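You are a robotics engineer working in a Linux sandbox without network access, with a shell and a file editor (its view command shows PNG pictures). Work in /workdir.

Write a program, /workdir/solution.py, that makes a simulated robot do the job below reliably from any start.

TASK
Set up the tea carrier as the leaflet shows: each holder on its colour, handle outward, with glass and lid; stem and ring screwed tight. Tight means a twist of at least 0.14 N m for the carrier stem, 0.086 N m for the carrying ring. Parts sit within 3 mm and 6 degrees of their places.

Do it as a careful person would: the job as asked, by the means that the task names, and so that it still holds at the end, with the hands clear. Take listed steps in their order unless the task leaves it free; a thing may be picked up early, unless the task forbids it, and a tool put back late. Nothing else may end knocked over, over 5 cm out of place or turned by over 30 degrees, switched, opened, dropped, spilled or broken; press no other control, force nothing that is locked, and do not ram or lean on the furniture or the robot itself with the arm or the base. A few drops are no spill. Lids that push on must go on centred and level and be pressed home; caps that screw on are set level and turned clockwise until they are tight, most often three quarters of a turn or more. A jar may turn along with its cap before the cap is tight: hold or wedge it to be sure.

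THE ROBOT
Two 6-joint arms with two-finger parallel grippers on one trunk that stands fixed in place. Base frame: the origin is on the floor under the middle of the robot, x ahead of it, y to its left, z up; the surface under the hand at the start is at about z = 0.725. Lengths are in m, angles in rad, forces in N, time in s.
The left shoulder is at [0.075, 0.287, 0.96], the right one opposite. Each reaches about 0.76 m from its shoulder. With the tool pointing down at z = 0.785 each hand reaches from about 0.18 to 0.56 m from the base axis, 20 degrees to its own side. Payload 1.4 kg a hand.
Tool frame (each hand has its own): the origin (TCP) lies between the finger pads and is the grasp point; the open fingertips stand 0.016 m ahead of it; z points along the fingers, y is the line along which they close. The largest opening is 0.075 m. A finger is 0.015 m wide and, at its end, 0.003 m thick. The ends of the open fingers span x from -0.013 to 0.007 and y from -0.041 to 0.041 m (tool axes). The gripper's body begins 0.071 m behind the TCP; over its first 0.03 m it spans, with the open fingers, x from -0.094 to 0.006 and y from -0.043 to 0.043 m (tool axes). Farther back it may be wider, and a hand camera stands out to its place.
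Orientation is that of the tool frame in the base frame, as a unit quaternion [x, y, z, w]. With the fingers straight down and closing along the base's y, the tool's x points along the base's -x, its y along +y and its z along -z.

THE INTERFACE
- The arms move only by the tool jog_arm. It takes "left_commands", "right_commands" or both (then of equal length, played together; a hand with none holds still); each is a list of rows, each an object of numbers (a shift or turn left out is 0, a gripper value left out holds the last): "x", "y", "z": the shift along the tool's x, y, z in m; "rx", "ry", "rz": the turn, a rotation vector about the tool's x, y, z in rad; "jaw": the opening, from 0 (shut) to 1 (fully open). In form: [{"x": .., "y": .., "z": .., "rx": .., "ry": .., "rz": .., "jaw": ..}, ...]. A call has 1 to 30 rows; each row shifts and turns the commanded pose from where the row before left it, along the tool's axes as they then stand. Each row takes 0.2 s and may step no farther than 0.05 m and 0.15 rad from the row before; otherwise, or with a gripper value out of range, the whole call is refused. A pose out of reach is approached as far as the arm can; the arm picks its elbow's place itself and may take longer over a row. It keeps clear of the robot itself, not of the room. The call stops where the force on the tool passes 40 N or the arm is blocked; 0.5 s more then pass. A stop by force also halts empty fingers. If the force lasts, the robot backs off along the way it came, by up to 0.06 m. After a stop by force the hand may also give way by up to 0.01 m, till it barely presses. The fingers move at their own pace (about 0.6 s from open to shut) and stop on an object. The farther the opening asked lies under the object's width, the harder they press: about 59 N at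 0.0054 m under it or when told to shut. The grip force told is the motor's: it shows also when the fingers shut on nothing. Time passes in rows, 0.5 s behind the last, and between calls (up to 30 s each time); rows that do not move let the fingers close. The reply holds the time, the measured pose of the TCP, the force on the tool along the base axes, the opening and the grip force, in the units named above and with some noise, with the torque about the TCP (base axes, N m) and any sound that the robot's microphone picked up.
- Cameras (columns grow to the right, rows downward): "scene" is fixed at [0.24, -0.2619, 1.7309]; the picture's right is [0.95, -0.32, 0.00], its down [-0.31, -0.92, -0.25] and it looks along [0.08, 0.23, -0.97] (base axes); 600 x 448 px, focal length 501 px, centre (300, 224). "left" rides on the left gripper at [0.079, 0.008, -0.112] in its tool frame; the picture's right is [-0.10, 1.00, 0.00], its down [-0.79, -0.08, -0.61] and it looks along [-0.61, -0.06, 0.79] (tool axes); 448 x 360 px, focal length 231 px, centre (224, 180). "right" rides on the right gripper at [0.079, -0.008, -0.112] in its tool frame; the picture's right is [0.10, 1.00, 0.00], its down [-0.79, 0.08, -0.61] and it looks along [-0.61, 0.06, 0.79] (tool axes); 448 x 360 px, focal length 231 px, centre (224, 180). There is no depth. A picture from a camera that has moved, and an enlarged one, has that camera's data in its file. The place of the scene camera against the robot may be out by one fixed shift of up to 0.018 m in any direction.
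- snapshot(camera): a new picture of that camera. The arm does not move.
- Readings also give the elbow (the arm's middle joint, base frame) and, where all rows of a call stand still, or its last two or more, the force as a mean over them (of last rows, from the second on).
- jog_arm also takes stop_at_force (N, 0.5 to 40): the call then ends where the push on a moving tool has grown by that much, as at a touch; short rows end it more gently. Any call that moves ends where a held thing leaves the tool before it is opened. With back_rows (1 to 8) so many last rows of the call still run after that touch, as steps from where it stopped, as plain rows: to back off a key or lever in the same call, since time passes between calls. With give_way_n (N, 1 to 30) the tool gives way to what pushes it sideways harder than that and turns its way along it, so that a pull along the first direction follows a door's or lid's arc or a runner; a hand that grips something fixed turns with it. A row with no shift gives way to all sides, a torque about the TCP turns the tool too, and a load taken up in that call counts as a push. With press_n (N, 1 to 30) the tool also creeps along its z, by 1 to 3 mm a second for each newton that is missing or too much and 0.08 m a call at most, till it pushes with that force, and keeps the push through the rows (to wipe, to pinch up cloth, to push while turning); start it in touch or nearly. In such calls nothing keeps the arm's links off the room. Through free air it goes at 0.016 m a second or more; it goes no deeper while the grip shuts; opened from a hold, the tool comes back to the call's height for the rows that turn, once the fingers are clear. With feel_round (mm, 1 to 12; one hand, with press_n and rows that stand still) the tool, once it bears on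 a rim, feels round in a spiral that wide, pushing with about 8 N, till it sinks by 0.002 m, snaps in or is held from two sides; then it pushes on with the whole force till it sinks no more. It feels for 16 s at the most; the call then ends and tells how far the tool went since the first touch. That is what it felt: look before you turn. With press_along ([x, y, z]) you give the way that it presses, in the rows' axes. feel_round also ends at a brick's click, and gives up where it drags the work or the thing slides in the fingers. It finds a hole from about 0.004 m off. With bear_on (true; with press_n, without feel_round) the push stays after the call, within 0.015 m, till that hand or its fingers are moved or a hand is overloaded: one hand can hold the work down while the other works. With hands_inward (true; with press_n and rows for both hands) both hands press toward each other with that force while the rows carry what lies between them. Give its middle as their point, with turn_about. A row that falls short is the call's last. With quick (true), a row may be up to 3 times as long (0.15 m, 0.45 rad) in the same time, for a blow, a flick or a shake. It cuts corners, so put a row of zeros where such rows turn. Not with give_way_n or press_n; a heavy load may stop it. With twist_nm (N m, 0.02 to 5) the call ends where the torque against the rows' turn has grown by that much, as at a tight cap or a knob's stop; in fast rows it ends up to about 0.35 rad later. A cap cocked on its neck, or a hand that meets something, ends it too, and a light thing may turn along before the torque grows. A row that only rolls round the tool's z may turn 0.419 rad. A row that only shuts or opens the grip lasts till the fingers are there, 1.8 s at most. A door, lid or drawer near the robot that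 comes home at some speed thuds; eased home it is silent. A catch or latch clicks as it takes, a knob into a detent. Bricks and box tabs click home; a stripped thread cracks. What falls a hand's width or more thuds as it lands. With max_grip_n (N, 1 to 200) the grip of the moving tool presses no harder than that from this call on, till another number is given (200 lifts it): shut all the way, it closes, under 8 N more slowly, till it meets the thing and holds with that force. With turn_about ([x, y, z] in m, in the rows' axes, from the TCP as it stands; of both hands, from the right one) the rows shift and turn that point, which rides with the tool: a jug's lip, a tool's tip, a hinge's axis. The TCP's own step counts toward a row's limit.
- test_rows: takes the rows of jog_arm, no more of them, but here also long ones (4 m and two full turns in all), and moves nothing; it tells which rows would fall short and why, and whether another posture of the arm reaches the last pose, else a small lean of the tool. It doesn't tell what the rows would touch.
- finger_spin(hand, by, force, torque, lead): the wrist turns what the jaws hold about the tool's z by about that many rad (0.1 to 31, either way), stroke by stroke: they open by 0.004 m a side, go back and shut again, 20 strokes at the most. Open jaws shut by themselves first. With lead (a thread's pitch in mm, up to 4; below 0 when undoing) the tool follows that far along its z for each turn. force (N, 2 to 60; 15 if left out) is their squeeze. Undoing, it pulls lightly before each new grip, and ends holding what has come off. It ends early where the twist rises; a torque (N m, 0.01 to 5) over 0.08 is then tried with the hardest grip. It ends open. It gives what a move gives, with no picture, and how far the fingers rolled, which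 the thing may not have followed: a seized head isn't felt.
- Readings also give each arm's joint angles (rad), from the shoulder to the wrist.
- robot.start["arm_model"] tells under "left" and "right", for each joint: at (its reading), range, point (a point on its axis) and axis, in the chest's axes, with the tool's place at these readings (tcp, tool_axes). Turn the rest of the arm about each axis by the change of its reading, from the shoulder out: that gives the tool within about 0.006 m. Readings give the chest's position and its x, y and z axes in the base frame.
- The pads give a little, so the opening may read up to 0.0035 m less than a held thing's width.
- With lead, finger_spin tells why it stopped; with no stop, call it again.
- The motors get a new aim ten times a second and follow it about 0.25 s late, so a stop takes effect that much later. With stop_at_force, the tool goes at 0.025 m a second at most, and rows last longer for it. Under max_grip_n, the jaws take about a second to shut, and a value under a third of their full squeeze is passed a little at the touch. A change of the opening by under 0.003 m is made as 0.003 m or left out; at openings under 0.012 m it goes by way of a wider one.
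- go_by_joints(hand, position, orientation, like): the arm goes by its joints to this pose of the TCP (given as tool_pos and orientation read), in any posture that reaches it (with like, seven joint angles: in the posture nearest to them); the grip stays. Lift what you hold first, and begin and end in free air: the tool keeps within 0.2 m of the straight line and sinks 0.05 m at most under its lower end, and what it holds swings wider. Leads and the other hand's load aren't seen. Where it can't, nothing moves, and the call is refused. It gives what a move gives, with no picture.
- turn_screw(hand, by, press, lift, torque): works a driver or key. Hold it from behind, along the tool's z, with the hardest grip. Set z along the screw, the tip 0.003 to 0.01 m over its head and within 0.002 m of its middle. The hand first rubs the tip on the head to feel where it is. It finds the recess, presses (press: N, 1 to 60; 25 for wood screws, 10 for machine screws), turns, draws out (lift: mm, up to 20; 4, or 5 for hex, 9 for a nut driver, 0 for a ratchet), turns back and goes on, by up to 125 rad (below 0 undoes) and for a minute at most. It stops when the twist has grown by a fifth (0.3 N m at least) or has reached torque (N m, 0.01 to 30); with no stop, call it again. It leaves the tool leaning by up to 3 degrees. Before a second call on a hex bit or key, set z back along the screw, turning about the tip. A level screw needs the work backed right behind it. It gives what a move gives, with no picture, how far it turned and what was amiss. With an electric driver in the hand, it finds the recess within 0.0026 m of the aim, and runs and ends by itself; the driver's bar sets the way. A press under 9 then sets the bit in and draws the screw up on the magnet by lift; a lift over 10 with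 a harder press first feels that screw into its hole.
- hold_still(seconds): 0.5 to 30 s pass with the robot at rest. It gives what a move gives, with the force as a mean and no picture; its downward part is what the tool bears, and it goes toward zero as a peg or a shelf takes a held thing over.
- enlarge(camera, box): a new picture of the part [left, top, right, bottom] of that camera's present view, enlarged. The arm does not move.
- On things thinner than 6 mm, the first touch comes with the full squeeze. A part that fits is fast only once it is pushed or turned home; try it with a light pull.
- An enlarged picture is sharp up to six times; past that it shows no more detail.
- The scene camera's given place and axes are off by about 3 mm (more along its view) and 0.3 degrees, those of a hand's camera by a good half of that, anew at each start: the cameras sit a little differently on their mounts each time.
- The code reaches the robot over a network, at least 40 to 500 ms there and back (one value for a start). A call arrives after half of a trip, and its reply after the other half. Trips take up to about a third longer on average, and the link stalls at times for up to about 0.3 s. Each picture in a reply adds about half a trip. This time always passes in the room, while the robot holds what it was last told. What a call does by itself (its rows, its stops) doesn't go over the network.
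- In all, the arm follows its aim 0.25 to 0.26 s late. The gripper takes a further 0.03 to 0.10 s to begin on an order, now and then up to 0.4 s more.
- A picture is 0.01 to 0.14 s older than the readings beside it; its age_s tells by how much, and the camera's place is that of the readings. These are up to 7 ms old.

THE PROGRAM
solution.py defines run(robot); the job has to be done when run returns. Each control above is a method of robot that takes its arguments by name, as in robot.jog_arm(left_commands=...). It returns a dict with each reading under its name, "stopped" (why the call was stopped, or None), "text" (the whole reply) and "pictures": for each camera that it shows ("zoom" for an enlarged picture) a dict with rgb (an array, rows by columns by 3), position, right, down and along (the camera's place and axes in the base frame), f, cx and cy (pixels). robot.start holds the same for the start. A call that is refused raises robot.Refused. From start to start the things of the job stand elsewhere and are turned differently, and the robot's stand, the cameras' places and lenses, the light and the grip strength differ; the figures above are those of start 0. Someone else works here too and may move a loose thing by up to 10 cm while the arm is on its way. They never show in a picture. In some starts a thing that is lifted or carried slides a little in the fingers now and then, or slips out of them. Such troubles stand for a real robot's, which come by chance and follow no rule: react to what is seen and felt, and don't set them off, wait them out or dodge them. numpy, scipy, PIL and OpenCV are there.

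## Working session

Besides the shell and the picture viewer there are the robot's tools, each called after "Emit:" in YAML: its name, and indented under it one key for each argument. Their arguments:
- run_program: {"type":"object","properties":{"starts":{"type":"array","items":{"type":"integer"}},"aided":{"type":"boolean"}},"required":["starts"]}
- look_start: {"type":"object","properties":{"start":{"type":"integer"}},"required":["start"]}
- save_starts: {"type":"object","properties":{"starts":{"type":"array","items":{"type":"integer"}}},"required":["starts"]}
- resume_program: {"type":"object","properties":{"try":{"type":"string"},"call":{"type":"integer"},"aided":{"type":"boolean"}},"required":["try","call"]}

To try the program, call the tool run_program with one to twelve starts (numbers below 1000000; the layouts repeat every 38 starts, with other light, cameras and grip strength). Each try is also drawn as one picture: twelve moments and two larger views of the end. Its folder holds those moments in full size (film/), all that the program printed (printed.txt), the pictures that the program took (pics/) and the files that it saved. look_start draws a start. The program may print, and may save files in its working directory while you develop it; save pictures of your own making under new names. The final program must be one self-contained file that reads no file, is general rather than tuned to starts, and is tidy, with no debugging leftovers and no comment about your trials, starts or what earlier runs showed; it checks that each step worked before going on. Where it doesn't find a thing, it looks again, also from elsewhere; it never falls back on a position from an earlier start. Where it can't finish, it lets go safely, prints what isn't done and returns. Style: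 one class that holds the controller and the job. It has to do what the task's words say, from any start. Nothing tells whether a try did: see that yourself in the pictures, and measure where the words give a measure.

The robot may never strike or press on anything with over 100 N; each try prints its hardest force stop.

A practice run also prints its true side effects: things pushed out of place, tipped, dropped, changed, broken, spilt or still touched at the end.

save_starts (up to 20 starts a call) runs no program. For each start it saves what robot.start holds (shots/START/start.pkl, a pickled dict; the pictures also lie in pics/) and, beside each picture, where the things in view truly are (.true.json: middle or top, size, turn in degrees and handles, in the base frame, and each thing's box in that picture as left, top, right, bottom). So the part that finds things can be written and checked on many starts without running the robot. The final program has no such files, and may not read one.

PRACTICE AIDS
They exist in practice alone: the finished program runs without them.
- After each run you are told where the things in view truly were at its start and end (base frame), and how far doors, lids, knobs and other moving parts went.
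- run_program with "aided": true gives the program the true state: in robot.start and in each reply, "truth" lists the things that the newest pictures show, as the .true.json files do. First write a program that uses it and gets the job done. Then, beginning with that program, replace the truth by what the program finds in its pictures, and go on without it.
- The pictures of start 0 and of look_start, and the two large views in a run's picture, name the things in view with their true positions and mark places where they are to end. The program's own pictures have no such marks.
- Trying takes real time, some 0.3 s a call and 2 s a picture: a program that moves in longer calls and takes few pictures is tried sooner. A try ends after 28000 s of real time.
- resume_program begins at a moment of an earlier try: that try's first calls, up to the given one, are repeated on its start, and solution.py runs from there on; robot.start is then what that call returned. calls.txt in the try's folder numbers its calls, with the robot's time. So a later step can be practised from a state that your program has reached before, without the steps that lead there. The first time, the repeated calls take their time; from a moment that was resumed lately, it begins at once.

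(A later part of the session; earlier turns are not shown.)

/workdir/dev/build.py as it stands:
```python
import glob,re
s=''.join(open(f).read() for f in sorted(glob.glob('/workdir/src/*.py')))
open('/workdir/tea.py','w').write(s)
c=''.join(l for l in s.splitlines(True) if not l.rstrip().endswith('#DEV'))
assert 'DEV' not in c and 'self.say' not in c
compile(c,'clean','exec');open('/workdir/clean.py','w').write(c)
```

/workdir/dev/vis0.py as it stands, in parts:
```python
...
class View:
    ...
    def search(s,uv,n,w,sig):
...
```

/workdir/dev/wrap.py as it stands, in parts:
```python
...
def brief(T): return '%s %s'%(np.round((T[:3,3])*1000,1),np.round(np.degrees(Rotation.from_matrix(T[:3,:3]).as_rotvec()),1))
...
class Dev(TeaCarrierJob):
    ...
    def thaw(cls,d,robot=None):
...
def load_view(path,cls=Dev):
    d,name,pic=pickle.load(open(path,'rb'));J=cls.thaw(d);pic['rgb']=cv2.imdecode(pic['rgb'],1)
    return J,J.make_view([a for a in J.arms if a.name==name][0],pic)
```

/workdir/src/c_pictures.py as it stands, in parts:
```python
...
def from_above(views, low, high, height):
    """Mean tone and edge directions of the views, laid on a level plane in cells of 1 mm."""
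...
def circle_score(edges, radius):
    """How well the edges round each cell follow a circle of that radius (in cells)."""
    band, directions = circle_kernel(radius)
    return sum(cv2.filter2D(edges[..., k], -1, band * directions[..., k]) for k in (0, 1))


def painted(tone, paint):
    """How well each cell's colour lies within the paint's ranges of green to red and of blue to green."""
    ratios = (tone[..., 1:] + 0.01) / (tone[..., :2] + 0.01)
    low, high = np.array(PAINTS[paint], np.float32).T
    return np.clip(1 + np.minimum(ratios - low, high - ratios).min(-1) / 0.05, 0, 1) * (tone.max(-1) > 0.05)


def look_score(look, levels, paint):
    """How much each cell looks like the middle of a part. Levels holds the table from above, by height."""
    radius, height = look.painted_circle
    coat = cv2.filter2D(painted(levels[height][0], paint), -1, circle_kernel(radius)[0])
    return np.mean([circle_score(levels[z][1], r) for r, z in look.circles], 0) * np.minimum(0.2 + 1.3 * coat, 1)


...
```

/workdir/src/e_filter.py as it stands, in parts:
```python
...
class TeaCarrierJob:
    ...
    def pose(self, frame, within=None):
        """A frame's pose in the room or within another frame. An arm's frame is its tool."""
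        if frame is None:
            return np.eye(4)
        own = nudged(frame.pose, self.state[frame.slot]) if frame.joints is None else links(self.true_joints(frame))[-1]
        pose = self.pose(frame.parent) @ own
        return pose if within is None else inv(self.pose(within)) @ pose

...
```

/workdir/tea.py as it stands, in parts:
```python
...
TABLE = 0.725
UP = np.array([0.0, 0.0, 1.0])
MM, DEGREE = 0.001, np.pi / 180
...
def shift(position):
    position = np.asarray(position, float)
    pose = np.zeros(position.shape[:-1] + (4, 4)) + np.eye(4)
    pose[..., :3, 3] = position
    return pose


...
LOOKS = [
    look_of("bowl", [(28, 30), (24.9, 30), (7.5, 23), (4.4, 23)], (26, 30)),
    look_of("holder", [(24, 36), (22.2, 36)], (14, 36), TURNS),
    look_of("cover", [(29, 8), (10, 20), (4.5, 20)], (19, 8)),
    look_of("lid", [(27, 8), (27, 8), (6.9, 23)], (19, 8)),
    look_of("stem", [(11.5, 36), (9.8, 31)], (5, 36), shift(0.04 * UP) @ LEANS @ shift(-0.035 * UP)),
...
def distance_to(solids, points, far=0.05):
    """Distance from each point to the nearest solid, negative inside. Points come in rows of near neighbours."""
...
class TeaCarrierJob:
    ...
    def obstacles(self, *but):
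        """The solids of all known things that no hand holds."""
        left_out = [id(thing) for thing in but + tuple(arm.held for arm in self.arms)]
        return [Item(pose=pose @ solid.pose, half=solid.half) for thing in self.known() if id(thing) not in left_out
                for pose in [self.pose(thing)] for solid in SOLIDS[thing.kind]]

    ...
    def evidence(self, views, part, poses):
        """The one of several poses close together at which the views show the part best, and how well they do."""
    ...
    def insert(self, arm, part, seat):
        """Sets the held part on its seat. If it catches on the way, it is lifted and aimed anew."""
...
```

```bash
cd /workdir; cat src/h_handling.py
```

```text
    # ------------------------------------------------------------ planning grasps

    def grasp_costs(self, arm, part, tools, opening, top):
        """How awkward each tool pose is, from there up by top; inf where the arm can't reach or has no room.

        A nearly straight arm sways and wants more room. Poses like those of earlier mishaps count as awkward, too."""
        joints = self.true_joints(arm, shift(np.outer([0, top / 2, top], UP))[:, None, None] @ tools)
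        slack = self.slack(arm, joints).min(0)
        gap = np.zeros(slack.shape)
        if (slack > 0).any():
            gaps = self.clearance(arm, joints[:, slack > 0].reshape(-1, 6), opening, self.obstacles(part))
            gap[slack > 0] = gaps.reshape(3, -1).min(0)
        stretch = -0.53 - joints[..., 2].min(0)
        sway = 0.15 * np.maximum(stretch - 0.42, 0)
        strains = np.maximum([(0.015 + sway - gap) / 0.005, (0.2 - slack) / 0.1, stretch / 0.3], 0)
        costs = (strains ** 2).sum(0) + joints[0, ..., 4] ** 2 + 0.2 * joints[0, ..., 5] ** 2
        costs += sum(4 * np.exp(-norm((tools - snag) * [3, 3, 3, 12], axis=(-2, -1)) ** 2) for snag in arm.snags)
        return np.where(gap > 3 * MM, costs, np.inf)

    def pick_costs(self, arm, part, pose):
        """How awkward each grasp of a part at this pose is. The fingers must close about level."""
        grip = part.grip
        tools = pose @ grip.poses
        slope = abs(tools[..., 2, 1])
        return self.grasp_costs(arm, part, tools, grip.wide, RISE) + np.where(slope < 0.3, grip.costs + (slope / 0.12) ** 2, np.inf)

    def seat_costs(self, arm, part):
        """How awkward each grasp is at the part's seat: by its turn there, by yaw and by tilt."""
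        grip = part.grip
        tools = self.pose(self.tray) @ part.seat @ spin(2, YAWS)[:, None] @ grip.poses[0]
        costs = self.grasp_costs(arm, part, tools, grip.loose, max(grip.depth + 0.02, RISE))
        if part.kind in THREADS:
            reach = norm((self.pose(self.tray)[:3, 3] - SHOULDERS[arm.name])[:2])
            costs = costs[CLOCKWISE[:10]].mean(0) + (max(reach - 0.5, 0) / 0.01) ** 2
        costs = costs[TURNED]
        if part.kind == "holder":
            costs[1:] = np.inf
        if grip is LYING_RING:
            costs[:, 1:] = np.inf
        return costs

    def free_spots(self, part):
        """The roomiest places on the table for a part, between those where things have stood."""
        grid = level_grid((0.23, -0.44), (0.66, 0.45), 0.01, 0)
        room = np.minimum(*(distance_to(self.obstacles(part), grid + height * UP) for height in (0.01, 0.04)))
        room[Delaunay(self.footings).find_simplex(grid[..., :2]) < 0] = 0
        cells = [cell[::-1] for cell in peaks(room, 30, 4)]
        return shift([grid[cell] for cell in cells if room[cell] >= min(0.042, room.max())])

    def moves(self, part, relayed):
        """Ways to move a part on: straight to its seat, or else to free spots from which a grasp leads there."""
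        grip, pose, moves = part.grip, self.pose(part), []
        picks = [self.pick_costs(arm, part, pose) for arm in self.arms]
        seats = [self.seat_costs(arm, part) for arm in self.arms]
        for spot in self.free_spots(part) if relayed else [None]:
            places, goals = seats, part.seat @ spin(2, YAWS)
            if relayed:
                goals = spot @ spin(2, YAWS) @ grip.rest
                places = [self.grasp_costs(arm, part, goals[0] @ grip.poses, grip.wide, RISE)[TURNED] for arm in self.arms]
                onward = np.min([(place + grip.costs + seat.min(0)).min((1, 2)) for place, seat in zip(places, seats)], 0)
                unchanged = norm((goals - pose) * [0.1, 0.1, 0.1, 1], axis=(1, 2)) < 0.04
                places = [place + (4 + onward + 99 * unchanged)[:, None, None] for place in places]
            for arm, pick, place in zip(self.arms, picks, places):
                total = pick + place
                turn, yaw, tilt = np.unravel_index(total.argmin(), total.shape)
                moves.append(Item(cost=total.min(), part=part, arm=arm, grasp=grip.poses[yaw, tilt], goal=goals[turn],
                                  sort="relay" if relayed else "seat"))
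        return moves

    def toppled(self, part):
        return (self.pose(part) @ inv(part.grip.rest))[2, 2] < 0.7

    def turnings(self, part):
        """Ways to lay a toppled part down anew, turned so that a grasp can right it."""
        grip, pose, moves = part.grip, self.pose(part), []
        corners, level = moved(pose, surface_points(SOLIDS[part.kind])), abs((pose @ grip.poses)[..., 2, 1]) < 0.09
        picks = [self.pick_costs(arm, part, pose)[level] for arm in self.arms]
        unfit = 99 * (abs(TILTS[np.nonzero(level)[1]]) > 56 * DEGREE)
        for spot in self.free_spots(part)[:12] if level.any() else ():
            ways = spot @ spin(2, YAWS) @ shift(-np.r_[corners[:, :2].mean(0), corners[:, 2].min()])
            places = [self.grasp_costs(arm, part, (ways @ pose)[:, None] @ grip.poses[level], grip.wide, RISE) for arm in self.arms]
            onward = (np.min(places, 0) + unfit).min(1) + 99 * (distance_to(self.obstacles(part), moved(ways, corners)).min(1) < 0.012)
            for arm, pick, place in zip(self.arms, picks, places):
                total = 12 + pick + place + onward[:, None]
                turn, grasp = np.unravel_index(total.argmin(), total.shape)
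                moves.append(Item(cost=total.min(), part=part, arm=arm, grasp=grip.poses[level][grasp], goal=ways[turn] @ pose, sort="relay"))
        return moves

    def drags(self, part):
        """Ways to drag a part a little toward the tray, where it may be grasped."""
        pose, others, moves = self.pose(part), self.obstacles(part), []
        corners = moved(pose, surface_points(SOLIDS[part.kind]))
        middle = moved(pose @ inv(part.grip.rest), np.zeros(3))
        tools = shift(np.r_[middle[:2], TABLE]) @ DRAGS[part.kind].tools
        balls = gripper_balls(0.0)[gripper_balls(0.0)[:, 2] < -5 * MM]
        own = [Item(pose=pose @ solid.pose, half=solid.half) for solid in SOLIDS[part.kind]]
        tools = tools[(distance_to(own, moved(tools, balls[:, :3])) - balls[:, 3]).min(1) > 0][None]
        for arm in self.arms:
            start = self.grasp_costs(arm, part, tools, 0.0, RISE)[0] + (np.arccos(-tools[0, :, 2, 2]) / 0.4) ** 2
            best = tools[:, np.argsort(start)[:40]]
            for angle, length in product(np.linspace(-1.6, 1.6, 9), (0.04, 0.06)) if start.min() < np.inf else ():
                way = length * heading(bearing(self.pose(self.tray)[:3, 3] - middle) + angle)
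                if distance_to(others, corners + np.linspace(way / 5, way, 5)[:, None]).min() > 4 * MM:
                    ends = [self.grasp_costs(arm, part, shift(share * way) @ best, 0.0, RISE)[0] for share in (0.5, 1)]
                    total = np.sort(start)[:40] + np.maximum(*ends)
                    onward = min(30, *(self.pick_costs(hand, part, shift(0.85 * way) @ pose).min() for hand in self.arms))
                    moves.append(Item(cost=13 + total.min() / 3 + onward + abs(angle) - 20 * length, part=part, arm=arm,
                                      grasp=inv(pose) @ best[0, total.argmin()], goal=shift(way) @ pose, sort="drag"))
        return moves

    def shifts(self, part):
        """Ways to change how a part lies that no grasp takes to its seat."""
        return self.turnings(part) if self.toppled(part) else self.drags(part) if part.kind in DRAGS else []

    def reachable(self, part):
        costs = [self.pick_costs(arm, part, self.pose(part)).min() for arm in self.arms]
        return min(costs) < np.inf or any(move.cost < np.inf for move in self.shifts(part))

    def frees(self, part, other, pose):
        """Whether a hand would get at the part if another one stood at that pose."""
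        pose, other.pose = other.pose, pose
        freed, other.pose = self.reachable(part), pose
        return freed

    def clearings(self, part):
        """A way, if there is one, to set aside another part that keeps the hands from this one."""
        for other in () if self.reachable(part) else self.parts:
            if other is not part and other.parent is None and self.frees(part, other, shift(-UP)):
                for move in sorted(self.moves(other, True), key=lambda move: move.cost):
                    if move.cost < 50 and self.frees(part, other, move.goal):
                        return [move]
        return []

    def plan(self, parts):
        """The easiest move for any of the parts. Each roundabout way is only sought while the best is costly."""
        moves = [move for part in parts for move in self.moves(part, False)]
        for ways, bearable in ((partial(self.moves, relayed=True), 9), (self.shifts, 18), (self.clearings, 200)):
            for part in parts:
                if min(move.cost for move in moves) > max(bearable, 25 * (part is self.stem)) and not self.on_thread(part):
                    moves += ways(part)
        return min(moves, key=lambda move: move.cost)

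    # ------------------------------------------------------------ picking and placing

    def settle(self, arm, frame, goal, near):
        """Brings the tool or its load down to a pose in free air.

        The joints stick and slip in small moves, so each correction is a hop that makes all of them slide."""
        ends = self.true_joints(arm, shift([0 * UP, 0.016 * UP]) @ goal @ self.pose(arm, frame))
        hop = ends[1] - ends[0]
        more = np.copysign(np.maximum(LEAST_SLIDE - abs(hop), 0), hop)
        shares = np.array([0.5, 1, 0.83, 0.67, 0.5, 0.33, 0.17, 0])
        for count in range(9):
            now = self.pose(frame)
            aim = nudged(now, change_between(now, goal) * (1 if count < 2 else 0.6))
            path = self.true_joints(arm, aim @ self.pose(arm, frame)) + np.outer(shares, hop) + np.outer(np.maximum(2 * shares - 1, 0), more)
            self.move(arm, path[int(now[2, 3] - goal[2, 3] > 0.008):])
            miss = change_between(self.pose(frame), goal)
            self.say("  miss", miss * [1e3, 1e3, 1e3, 57, 57, 57]) #DEV
            if norm(miss[:2]) < near + 0.08 * MM * count and abs(miss[2]) < 2 * MM and norm(miss[3:]) < 1.2 * DEGREE:
                return
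            if count and norm(miss[:3]) > 0.012:
                break
        if norm(miss[:3]) > 4 * MM:
            raise RuntimeError("the %s hand does not get to its place" % arm.name)

    def sink(self, arm, frame, goal, height=0.0):
        """Lowers the tool or its load toward that height over a pose. Returns the height that it got to."""
        self.move(arm, self.line(arm, shift(height * UP) @ goal @ self.pose(arm, frame), 4 * MM))
        self.say("  sink", height, change_between(goal, self.pose(frame)) * [1e3, 1e3, 1e3, 57, 57, 57], self.reply[arm.name + "_wrist_force"]) #DEV
        return (self.pose(frame) - goal)[2, 3]

    def view_of(self, arm, *things, more=()):
        """A view that shows the things, and more points, as large as can be."""
        points = np.vstack([moved(self.pose(thing), surface_points(SOLIDS[thing.kind])) for thing in things] + list(more))
        pixels = project(Item(pose=self.pose(arm.camera), f=arm.lens.f, centre=arm.lens.centre), points)
        zoom = min((arm.lens.size / (np.ptp(pixels, axis=0) + 24)).min(), 4)
        return self.picture(arm, (pixels.min(0) + pixels.max(0)) / 2, zoom)

    def watch(self, arm, part):
        """Looks at a part that stands on its own."""
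        view = self.view_of(arm, part)
        part.found = self.follow(view, [part], part, spreads(6, 0, 0, 10), 3)
        if not part.found:
            raise RuntimeError("the %s is not where it was" % part.name)
        self.fit_turn(view, part, 180)

    def watch_neighbours(self, arm):
        """Checks that the loose parts in plain view near the hand still stand where they were."""
        view = self.picture(arm)
        for part in self.parts:
            pose = self.pose(part)
            if part.found and part.parent is None and part is not self.stem and norm((pose - self.pose(arm))[:2, 3]) < 0.2:
                plain = sample(view.free, project(view, moved(pose, surface_points(SOLIDS[part.kind])))).mean() > 0.9
                if plain and len(self.trace(view, part).points) > 80 and self.evidence([view], part, [pose]).merit < 0.22:
                    part.found = False
                    raise RuntimeError("the %s is not where it was" % part.name)

    def watch_load(self, arm, view):
        """Checks how the load sits in the fingers. If it does not show there, it is sought farther along them."""
        if not any(self.follow(view, [arm.held], arm.grip, np.r_[slid, 0, slid, 0.02, turned, 0.05], guesses, 0.2)
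                   for slid, turned, guesses in ((0.006, 0.15, 24), (0.012, 0.25, 30))):
            raise RuntimeError("the %s does not show in the hand" % arm.held.name)
        self.fit_turn(view, arm.held, 20)

    def watch_tray(self, view):
        if not self.follow(view, self.on_tray(), self.tray, spreads(5, 0, 0, 3), 0):
            self.loosen(self.tray, spreads(40, 0, 0, 20))
            raise RuntimeError("the tray is not where it was")

    def grasp(self, arm, part, force=25):
        """Shuts the fingers on a part, which from then on rides on the hand."""
        grip, standing = part.grip, self.pose(part)
        self.jog(arm, [], 0.0, max_grip_n=force)
        self.say("  opening", arm.opening, self.reply[arm.name + "_grip_force"]) #DEV
        if not -4.5 * MM < arm.opening - grip.width < 3 * MM:
            part.found = False
            self.jog(arm, [], grip.wide)
            raise RuntimeError("the fingers missed the %s" % part.name)
        between = inv(self.pose(arm)) @ standing @ shift(grip.height * UP)
        axis = between[:3, grip.axis]
        between = nudged(between, np.r_[0, -between[1, 3], 0, np.cross(axis, unit(axis * [1, 0, 1]))])
        self.reset(arm.grip, arm, between, np.r_[2 * MM, 0.2 * MM, 2 * MM, 0.012, 0.05, 0.012])
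        self.covariance[arm.grip.slot, arm.grip.slot][3:, 3:] += np.outer(axis, axis) * (3 * DEGREE) ** 2
        self.reset(part, arm.grip, shift(-grip.height * UP), np.zeros(6))
        self.suggest(part, None, standing, spreads(3, 0.3, 2, 10))
        arm.held = part

    def release(self, arm, parent):
        """Eases off and opens the fingers. The part from then on rides on the parent."""
        part = arm.held
        self.reset(part, parent, self.pose(part, parent), spreads(1, 1, 1.5, 2))
        self.rise(arm, 0.7 * part.grip.press)
        arm.held = None
        self.jog(arm, [], part.grip.loose)

    def approach(self, arm, part, grasp, opening):
        """Takes the hand over a pose on a part and looks. Returns whether the part is as it was planned for."""
        planned = self.pose(part) @ grasp
        self.travel(arm, self.true_joints(arm, shift(RISE * UP) @ planned), opening)
        self.watch(arm, part)
        self.watch_neighbours(arm)
        change = change_between(planned, self.pose(part) @ grasp)
        return norm(change[:3]) < 8 * MM and norm(change[3:]) < 7 * DEGREE

    def drag(self, arm, part, grasp, goal):
        """Drags a part over the table with the shut fingers."""
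        press = DRAGS[part.kind].press
        self.settle(arm, arm, shift(0.018 * UP) @ self.pose(part) @ grasp, 2 * MM)
        self.sink(arm, arm, self.pose(part) @ grasp, -press)
        part.found = False
        self.picture(arm) #DEV
        start = self.pose(part) @ grasp
        tools = shift(np.outer(np.linspace(0, 1, 14), (goal @ grasp - start)[:3, 3]) - press * UP) @ start
        self.move(arm, self.true_joints(arm, tools))
        self.say("  dragged", change_between(goal @ grasp, self.pose(arm)) * [1e3, 1e3, 1e3, 57, 57, 57], self.reply[arm.name + "_wrist_force"]); self.picture(arm) #DEV
        self.rise(arm, RISE)
        self.reset(part, None, goal, np.zeros(6))

    def take(self, arm, part, grasp):
        """Takes hold of a part that is just under the hand."""
        hover = part.grip.hover + 0.012 * self.toppled(part)
        self.settle(arm, arm, shift(hover * UP) @ self.pose(part) @ grasp, 1.2 * MM)
        self.watch(arm, part)
        for _ in range(2):
            self.move(arm, self.line(arm, self.pose(part) @ grasp, 4 * MM))
            self.say("  at", change_between(self.pose(part) @ grasp, self.pose(arm)) * [1e3, 1e3, 1e3, 57, 57, 57]) #DEV
            if norm((self.pose(part) @ grasp - self.pose(arm))[:3, 3]) < 4.7 * MM:
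                break
        self.grasp(arm, part)

    def lift(self, arm):
        """Lifts the load and checks that it has come along."""
        self.rise_clear(arm, LOW, arm.opening)
        self.watch_load(arm, self.view_of(arm, arm.held))

    def bring(self, arm, part, seat):
        """Takes the held part to just over the way into its seat, a pose on the tray."""
        depth, below = part.grip.depth, 0.04 if part is self.ring else 0.015
        self.travel(arm, self.true_joints(arm, self.pose(self.tray) @ shift((depth + 0.02) * UP) @ seat @ self.pose(arm, part)))
        for height, near in ((7 * MM, 9 * MM), (3 * MM, 0.5 * MM)):
            around = moved(self.pose(self.tray) @ seat, 0.04 * heading(YAWS) + (depth - below) * UP)
            view = self.view_of(arm, part, more=[around])
            self.watch_load(arm, view)
            self.watch_tray(view)
            self.settle(arm, part, self.pose(self.tray) @ shift((depth + height) * UP) @ seat, near)

    def insert(self, arm, part, seat):
        """Sets the held part on its seat. If it catches on the way, it is lifted and aimed anew."""
        grip = part.grip
        for _ in range(4):
            self.bring(arm, part, seat)
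            goal = self.pose(self.tray) @ seat
            if grip.depth < 0.012 or self.sink(arm, part, goal, grip.depth - 9 * MM) < grip.depth - 3 * MM:
                if self.sink(arm, part, goal, -grip.press) < grip.proud:
                    if part.kind in THREADS: #DEV
                        view = self.view_of(arm, part, more=[moved(goal, 0.04 * heading(YAWS) - 0.01 * UP)]); self.watch_load(arm, view); self.watch_tray(view); self.say("SEATED", brief(inv(seat) @ self.pose(part, self.tray))) #DEV
                    return
            self.rise(arm, grip.depth + 0.02 - (self.pose(part) - goal)[2, 3])
        raise RuntimeError("the %s does not go into its place" % part.name)

    def set_down(self, arm, part, goal):
        """Sets the held part down at a pose on the table."""
        self.travel(arm, self.true_joints(arm, shift(0.025 * UP) @ goal @ self.pose(arm, part)))
        self.sink(arm, part, goal, 8 * MM)
        self.sink(arm, part, goal, -part.grip.press)
        self.release(arm, None)
        self.reset(part, None, shift((self.pose(part) - goal)[:3, 3] * [1, 1, 0]) @ goal, spreads(2, 0.3, 0.3, 4))
        self.rise(arm, RISE)
        self.watch(arm, part)

    # ------------------------------------------------------------ screwing

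    def stroke(self, arm, part, running):
        """Turns the gripped part clockwise in steps, as far as the arm can. Returns whether it got tight.

        The list running gathers the twists that were read so far."""
        tray, obstacles, turned, twist = self.pose(self.tray), self.obstacles(part), 0, 0
        while turned < 175:
            step = 20 if twist < 0.08 else 10
            path = self.true_joints(arm, tray @ spin(2, np.linspace(0, -step, 4)[1:] * DEGREE) @ self.pose(arm, self.tray))
            cramped = self.slack(arm, path).min() < 0 or self.clearance(arm, path, arm.opening, obstacles).min() < 3 * MM
            if cramped or (turned >= 60 and path[-1, 2] < STRETCHED):
                break
            if self.jog(arm, path):
                self.say("STOP", self.reply["stopped"]) #DEV
                self.jog(arm, [], 0.0)
                break
            self.say("  twist", self.reply[arm.name + "_moment"], self.reply[arm.name + "_wrist_force"], round(arm.opening * 1e3, 1), self.pose(arm, self.tray)[:3, 3] * 1e3) #DEV
            idle = np.median(running)
            running.append(self.twist(arm, 1))
            turned, twist = turned + step, running[-1] - idle
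            if twist > 0.7 * THREADS[part.kind].twist:
                twist = self.twist(arm, 4) - idle
                if twist > THREADS[part.kind].twist:
                    print("The %s is tight at %.2f N m" % (part.name, twist))
                    return True
        return False

    def twist(self, arm, count):
        """The mean of several readings of the torque that resists a clockwise turn."""
        readings = [self.reply[arm.name + "_moment"][2]]
        while len(readings) < count:
            self.jog(arm, [])
            readings.append(self.reply[arm.name + "_moment"][2])
        if count > 1: self.say("READINGS", readings) #DEV
        return np.mean(readings)

    def reach_back(self, arm, part):
        """Swings the open hand round the part to the grasp that allows the longest stroke.

        The arm's sag changes on the way, so the last stage starts from new readings."""
        grip, pose = THREADS[part.kind].grip, self.pose(part)
        costs = self.grasp_costs(arm, part, pose @ grip.poses, grip.wide, RISE)
        total = np.minimum(np.maximum.accumulate(costs[CLOCKWISE]), 9).mean(0) + costs + grip.costs
        if total.min() == np.inf:
            raise RuntimeError("the %s hand has no room to turn the %s" % (arm.name, part.name))
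        ends = np.array([self.pose(arm, part), grip.poses.reshape(-1, 4, 4)[total.argmin()]])
        outward = bearing(moved(inv(pose), np.array(SHOULDERS[arm.name]))) + np.pi
        yaws = outward + wrap(bearing(ends[:, :3, 1]) - np.pi / 2 - outward)
        start, end = spin(2, -yaws) @ ends
        change = np.r_[change_between(start, end), yaws[1] - yaws[0]]
        shares = np.linspace(0, 1, int(norm(change[3:]) / 0.13) + 5)[1:]
        tools = np.array([pose @ spin(2, yaws[0] + share * change[6]) @ nudged(start, share * change[:6]) for share in shares])
        for stage in (tools[:-3], tools[-3:]):
            self.move(arm, self.true_joints(arm, stage))
        self.say("  back", np.degrees(yaws - outward), np.degrees(np.arccos(-end[2, 2])), change_between(tools[-1], self.pose(arm)) * [1e3, 1e3, 1e3, 57, 57, 57]) #DEV

    def on_thread(self, part):
        """Whether a part that screws on is at its place, where it may have caught and must not be lifted."""
        return part.kind in THREADS and norm((self.pose(part, self.tray) - part.seat)[:3, 3] * [1, 1, 0.4]) < 4 * MM

    def regrip(self, arm, part):
        """Takes a part on its thread anew for the next stroke. If the fingers miss, it is looked at again."""
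        for _ in range(3):
            self.reach_back(arm, part)
            self.jog(arm, [], 0.0, max_grip_n=60)
            if arm.opening > 2 * MM:
                return self.rise(arm, -2 * MM)
            self.say("EMPTY") #DEV
            self.jog(arm, [], part.grip.wide)
            view = self.view_of(arm, part)
            self.watch_tray(view)
            self.fit_turn(view, part, 90)
            if not part.support:
                break
        part.found = False
        raise RuntimeError("the fingers do not find the %s on its thread" % part.name)

    def screw(self, arm, part):
        """Screws the held part, which sits on its thread, tight. Ends with the hand open."""
        self.reset(part, self.tray, self.pose(part, self.tray), np.zeros(6))
        arm.held, part.grip, running = None, GRIPS[part.kind], [0.0, self.twist(arm, 1)]
        for _ in range(60):
            tight = self.stroke(arm, part, running)
            yaw = bearing(self.pose(arm, self.tray)[:3, 1]) + np.pi / 2 * (arm.opening < 0.012)
            self.jog(arm, [], part.grip.wide)
            self.reset(part, self.tray, shift(self.pose(part, self.tray)[2, 3] * UP) @ spin(2, yaw), spreads(0.3, 1, 1, 8))
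            self.watch_tray(self.view_of(arm, part))
            self.say("STROKE", _, part.name, round(part.support, 2), brief(self.pose(part, self.tray)), brief(self.pose(self.tray))) #DEV
            if tight:
                return
            self.regrip(arm, part)
        raise RuntimeError("the %s does not get tight" % part.name)
```

```bash
cd /workdir; cat src/i_job.py src/z_end.py
```

```text
    # ------------------------------------------------------------ the steps of the leaflet

    def judge(self, part):
        """Marks a part as done if it shows on its seat. After a few tries the whole tolerance is granted."""
        pose = inv(part.seat) @ self.pose(part, self.tray)
        turn = change_between(np.eye(4), pose if part.kind == "holder" else aligned(pose[:3, 2]))[3:]
        misfit = max(norm(pose[:3, 3]) / (3 * MM), norm(turn) / (6 * DEGREE))
        part.found = part.support > 0
        part.done = part.found and misfit < (1 if part.kind in THREADS else np.interp(part.tries, (2, 5), (0.6, 1)))
        self.say("JUDGED", part.name, part.done, round(part.support, 2), brief(pose), round(misfit, 2)) #DEV

    def carry_out(self, move):
        """Makes a planned move, unless a close look at the part calls for a new plan."""
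        arm, part = move.arm, move.part
        self.say("PLAN", part.name, arm.name, move.cost, move.sort, np.degrees(np.arccos(-(self.pose(part) @ move.grasp)[2, 2]))) #DEV
        if move.cost == np.inf:
            part.found = False
            raise RuntimeError("no hand can bring the %s to its place" % part.name)
        if not self.approach(arm, part, move.grasp, 0.0 if move.sort == "drag" else part.grip.wide):
            return
        if move.sort == "drag":
            return self.drag(arm, part, move.grasp, move.goal)
        threaded = self.on_thread(part)
        self.take(arm, part, move.grasp)
        if not threaded:
            self.lift(arm)
            if move.sort == "relay":
                return self.set_down(arm, part, move.goal)
            self.insert(arm, part, shift(THREADS[part.kind].start * UP) @ move.goal if part.kind in THREADS else move.goal)
        part.tries += 1
        if part.kind in THREADS:
            self.screw(arm, part)
        else:
            self.release(arm, self.tray)
            part.pose[2, 3] = part.seat[2, 3]
        self.rise(arm, RISE)
        view = self.view_of(arm, part)
        self.watch_tray(view)
        self.fit_turn(view, part, 30)
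        self.judge(part)

    def inspect(self, kind):
        """Looks at the tray from several sides: judges the parts of a kind anew, and checks that the others are there."""
        placed = [part for part in self.parts if part.done]
        fresh = [part for part in placed if part.kind == kind]
        supports, exposures = np.zeros((2, len(placed)))
        for part in fresh:
            self.loosen(part, spreads(1, 1, 1, 1))
        for view in self.views_round(moved(self.pose(self.tray), SEAT_HEIGHTS[kind] * MM * UP), 3):
            self.watch_tray(view)
            supports = np.maximum(supports, [part.support for part in placed])
            exposures += [len(self.trace(view, part).points) for part in placed]
            for part in fresh:
                self.fit_turn(view, part, 30)
        for part, part.support, exposure in zip(placed, supports, exposures):
            if part.kind == kind:
                self.judge(part)
            elif exposure > 250 and not part.support:
                self.say("MISSING", part.name, exposure) #DEV
                part.found = part.done = False

    def still_holds(self, arm):
        """Whether the load is still between the fingers, and shows there."""
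        self.jog(arm, [], 0.0)
        try:
            self.watch_load(arm, self.picture(arm))
        except RuntimeError:
            return False
        return arm.opening > 2 * MM

    def let_go(self):
        """Sets down what a hand still holds, opens it and takes it up."""
        for arm in self.arms:
            part = arm.held
            if part and self.still_holds(arm):
                self.lift(arm)
                goals = (self.free_spots(part)[:, None] @ spin(2, YAWS) @ part.grip.rest).reshape(1, -1, 4, 4)
                costs = self.grasp_costs(arm, part, goals @ self.pose(arm, part), part.grip.loose, RISE)
                self.set_down(arm, part, goals[0, np.argmin(costs + 10 * norm((goals - self.pose(part))[..., :2, 3], axis=-1))])
            elif part:
                self.reset(part, None, self.pose(part), np.zeros(6))
                arm.held, part.found = None, False
            if not arm.parked:
                if arm.opening > 2 * MM and self.reply[arm.name + "_grip_force"] > 5:
                    self.jog(arm, [], arm.opening + 0.025)
                if self.clearance(arm, self.true_joints(arm)[None], arm.opening, self.obstacles()) < 0.03:
                    self.jog(arm, self.way_up(arm, RISE))

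    def next_parts(self, parts):
        """Those of the parts that come next: of the earliest step, and first any that lie astray on the tray."""
        todo = [part for part in parts if part.kind == parts[0].kind]
        return [part for part in todo if norm(self.pose(part, self.tray)[:2, 3]) < 0.12] or todo

    def complete(self, kind):
        """Does one step of the leaflet and inspects it. After a mishap it lets go, looks anew and goes on."""
        step = [k for k, part in enumerate(self.parts) if part.kind == kind]
        parts, troubled = self.parts[:step[-1] + 1], False
        for _ in range(4 * len(step) + 12):
            try:
                if troubled:
                    self.let_go()
                    self.find_tray(self.arms[0])
                    self.inspect(kind)
                    troubled = False
                for part in self.parts:
                    if not part.found:
                        self.find(part)
                todo = [part for part in parts if not part.done]
                if todo:
                    self.carry_out(self.plan(self.next_parts(todo)))
                else:
                    self.inspect(kind)
                    if all(part.done for part in parts):
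                        return
            except (RuntimeError, self.robot.Refused) as mishap:
                print("Mishap:", mishap)
                self.say("MISHAP", mishap) #DEV
                for arm in self.arms:
                    arm.snags.append(self.pose(arm))
                troubled = True
        raise LookupError("the step with the %s could not be finished" % kind)

    def get_bearings(self):
        if self.tray.found: return #DEV
        for arm in self.arms:
            self.find_tray(arm)
            self.calibrate(arm)
        self.survey()

    def work(self):
        self.get_bearings()
        for kind in SEAT_HEIGHTS:
            self.checkpoint(kind) #DEV
            if all(part.done for part in self.parts if part.kind == kind): continue #DEV
            self.complete(kind)

    def withdraw(self):
        self.let_go()
        for arm in self.arms:
            self.park(arm)

    def run(self):
        for phase in (self.work, self.withdraw):
            try:
                phase()
            except (RuntimeError, LookupError, self.robot.Refused) as mishap:
                print("Stopped:", mishap)
                self.say("STOPPED", traceback.format_exc()) #DEV
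        print("Not done:", ", ".join(part.name for part in self.parts if not part.done) or "nothing")



def run(robot):
    TeaCarrierJob(robot).run()
```

```bash
cd /workdir; cat dev/wrap.py | head -120; ls runs/035_start37 | head; python dev/build.py
```

```text
"""Development wrapper: logs, overlays, checkpoints."""
import sys,pickle,time,os,traceback
sys.path[:0]=['/workdir']
import tea
from tea import *
np.set_printoptions(precision=2,suppress=True,linewidth=200)
class Counter:
    def __init__(s,robot,n=0): s.robot=robot;s.n=n;s.start=robot.start;s.Refused=robot.Refused
    def __getattr__(s,name):
        f=getattr(s.robot,name)
        def call(**k):
            r=f(**k);s.n+=1;return r
        return call
def overlay(J,view,things,k=2):
    im=cv2.resize(view.rgb,None,fx=k,fy=k,interpolation=cv2.INTER_CUBIC)
    for th in things:
        tr=J.trace(view,th)
        if len(tr.points):
            for u in (project(view,moved(J.pose(th),tr.points))+.5)*k-.5:
                cv2.circle(im,tuple((u*16).round().astype(int)),12,(0,255,255) if th.support else (255,0,255),-1,cv2.LINE_AA,4)
    return im
def brief(T): return '%s %s'%(np.round((T[:3,3])*1000,1),np.round(np.degrees(Rotation.from_matrix(T[:3,:3]).as_rotvec()),1))
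tea.brief=brief
class Small(pickle.Pickler):
    def reducer_override(s,o):
        if type(o) is Item and hasattr(o,'hover'): return Item,(),{'axis':o.axis}
        return NotImplemented
def dump(o,f):
    with open(f,'wb') as h: Small(h).dump(o)
class Dev(TeaCarrierJob):
    depth=0;n=0;keep=True
    def say(s,*a):
        with open('log.txt','a') as f: print('%d t%.0f'%(s.robot.n,s.reply['t']),*a,file=f)
    def make_view(s,arm,picture):
        v=super().make_view(arm,picture);v.rgb=np.asarray(picture['rgb']);v.picture={k:x for k,x in picture.items()};v.call=s.robot.n
        if s.keep:
            os.makedirs('views',exist_ok=True);pic=dict(v.picture);pic['rgb']=cv2.imencode('.png',v.rgb)[1]
            d=s.frozen();d['covariance']=d['covariance'].astype(np.float32)
            dump((d,arm.name,pic),'views/%04d.pkl'%v.call)
        return v
    def frozen(s):
        d={k:v for k,v in s.__dict__.items() if k not in('robot','views','match')};d['reply']={k:v for k,v in s.reply.items() if k not in('pictures','truth','arm_model')};return d
    def match(s,view,things,*a,**k):
        if s.depth: return super().match(view,things,*a,**k)
        pre=[s.pose(t,view.arm.camera) for t in things];s.depth=1
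        try: seen=super().match(view,things,*a,**k)
        finally: s.depth=0
        s.say('match',view.call,' '.join('%s:%.2f %s'%(t.kind,t.support,np.round(view.pose[:3,:3]@(s.pose(t,view.arm.camera)-p)[:3,3]*1000,1)) for t,p in zip(things,pre)))
        if s.keep:
            os.makedirs('over',exist_ok=True);im=overlay(s,view,things);cv2.imwrite('over/%04d.jpg'%view.call,im[...,::-1],[1,85])
        return seen
    def follow(s,view,things,frame,spread,*aa):
        pre=[s.pose(t,view.arm.camera) for t in things];s.depth=1;log=[];m=s.match
        def spy(*a,**k):
            s.depth+=1;r=m(*a,**k);s.depth-=1
            if s.depth==1: log.append(round(sum(t.support*len(t.points) for t in r)))
            return r
        s.match=spy;t0=time.process_time()
        try: seen=super().follow(view,things,frame,spread,*aa)
        finally: s.depth=0;del s.match
        s.say('follow',view.call,log,'%.1fs'%(time.process_time()-t0),' '.join('%s:%.2f %s'%(t.kind,t.support,np.round(view.pose[:3,:3]@(s.pose(t,view.arm.camera)-p)[:3,3]*1000,1)) for t,p in zip(things,pre) if t.support or len(things)==1))
        if s.keep:
            view.drawn=getattr(view,'drawn',[])+list(things)
            os.makedirs('over',exist_ok=True);im=overlay(s,view,view.drawn);cv2.imwrite('over/%04d.jpg'%view.call,im[...,::-1],[1,85])
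        return seen
    def checkpoint(s,name):
        d=s.frozen();d['calls']=s.robot.n;dump(d,'cp_%s.pkl'%name);s.say('CHECKPOINT',name)
    @classmethod
    def thaw(cls,d,robot=None):
        if isinstance(d,str):
            f=d;d=pickle.load(open(d,'rb'))
            if isinstance(d,tuple): d=d[0];d['calls']=int(f[-8:-4])
        J=cls.__new__(cls);J.__dict__.update(d);J.covariance=J.covariance.astype(float);J.random=np.random.default_rng(0)
        J.robot=Counter(robot,d['calls']) if robot else Item(n=0)
        if robot and 'left_tool_pos' in robot.start: J.note(robot.start)
        if not robot: J.keep=False;J.say=lambda *a:print(*a)
        for a in J.arms: a.snags=getattr(a,'snags',[])
        for t in J.things:
            t.tries=getattr(t,"tries",0)
            if not hasattr(t,'paint'): t.paint=t.kind in LOOKS and (LOOKS[t.kind].coat[2] or t.colour);t.grip=LYING_RING if t.kind=='ring' else GRIPS.get(t.kind)
            elif t.grip is not None: t.grip=LYING_RING if t.grip.axis!=2 else GRIPS[t.kind]
        return J
def load_view(path,cls=Dev):
    d,name,pic=pickle.load(open(path,'rb'));J=cls.thaw(d);pic['rgb']=cv2.imdecode(pic['rgb'],1)
    return J,J.make_view([a for a in J.arms if a.name==name][0],pic)

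calls.txt
cp_bowl.pkl
cp_cover.pkl
cp_glass.pkl
cp_holder.pkl
cp_lid.pkl
cp_ring.pkl
cp_stem.pkl
film
film.png
```

```bash
cd /workdir; cat > dev/standing.py <<'E'
import sys,glob,re
sys.path.insert(0,'/workdir/dev')
from wrap import *
run='/workdir/runs/035_start37';L=open(run+'/log.txt').read()
end=int(re.search(r'(\d+) t\d+ CHECKPOINT holder',L)[1]);beg=max(int(n) for n in re.findall(r'follow (\d+)',L) if int(n)<end)
V=[load_view(f)[1] for f in sorted(glob.glob(run+'/views/*.pkl')) if beg<int(f[-8:-4])<=end]
J=Dev.thaw(run+'/cp_holder.pkl');K=Dev.thaw(run+'/cp_glass.pkl')
print('ring later',brief(K.pose(K.ring)),'block',brief(J.pose(J.block)))
p=K.pose(K.ring)[:3,3];low=p[:2]-0.07;high=p[:2]+0.07
look=LOOKS[-1]
levels={z:from_above(V,low,high,z*MM) for z in (1,13,8)}
sc=look_score(look,levels,'yellow')
print('score at ring',sc[65:76,65:76].max(),'max',sc.max(),cv2.minMaxLoc(sc))
print([circle_score(levels[z][1],r)[66:75,66:75].max() for r,z in look.circles])
print('taken',distance_to(J.obstacles(J.ring),np.array([[[p[0],p[1],TABLE+0.005]]])))
print(J.evidence(V,J.ring,shift(p*[1,1,0]+TABLE*UP)@look.attitudes).merit)
ims=[cv2.resize((np.clip(levels[z][0],0,1)**2*255).astype(np.uint8)[...,::-1],None,fx=3,fy=3) for z in (1,13)]
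ims.append(cv2.resize(np.dstack([(painted(levels[13][0],'yellow')*255).astype(np.uint8)]*3),None,fx=3,fy=3))
cv2.imwrite('/workdir/dev/m.png',np.hstack(ims))
E
python dev/standing.py
```

```text
ring later [ 535.5 -314.9  727.3] [  -0.   -0. -121.] block [ 469. -300.  725.] [0. 0. 0.]
score at ring 0.2339288 max 0.25765905 (-0.2942313253879547, 0.25765904784202576, (17, 97), (6, 85))
[np.float32(0.19137767), np.float32(0.32105333)]
taken [[0.03]]
0.6614122340816477
```

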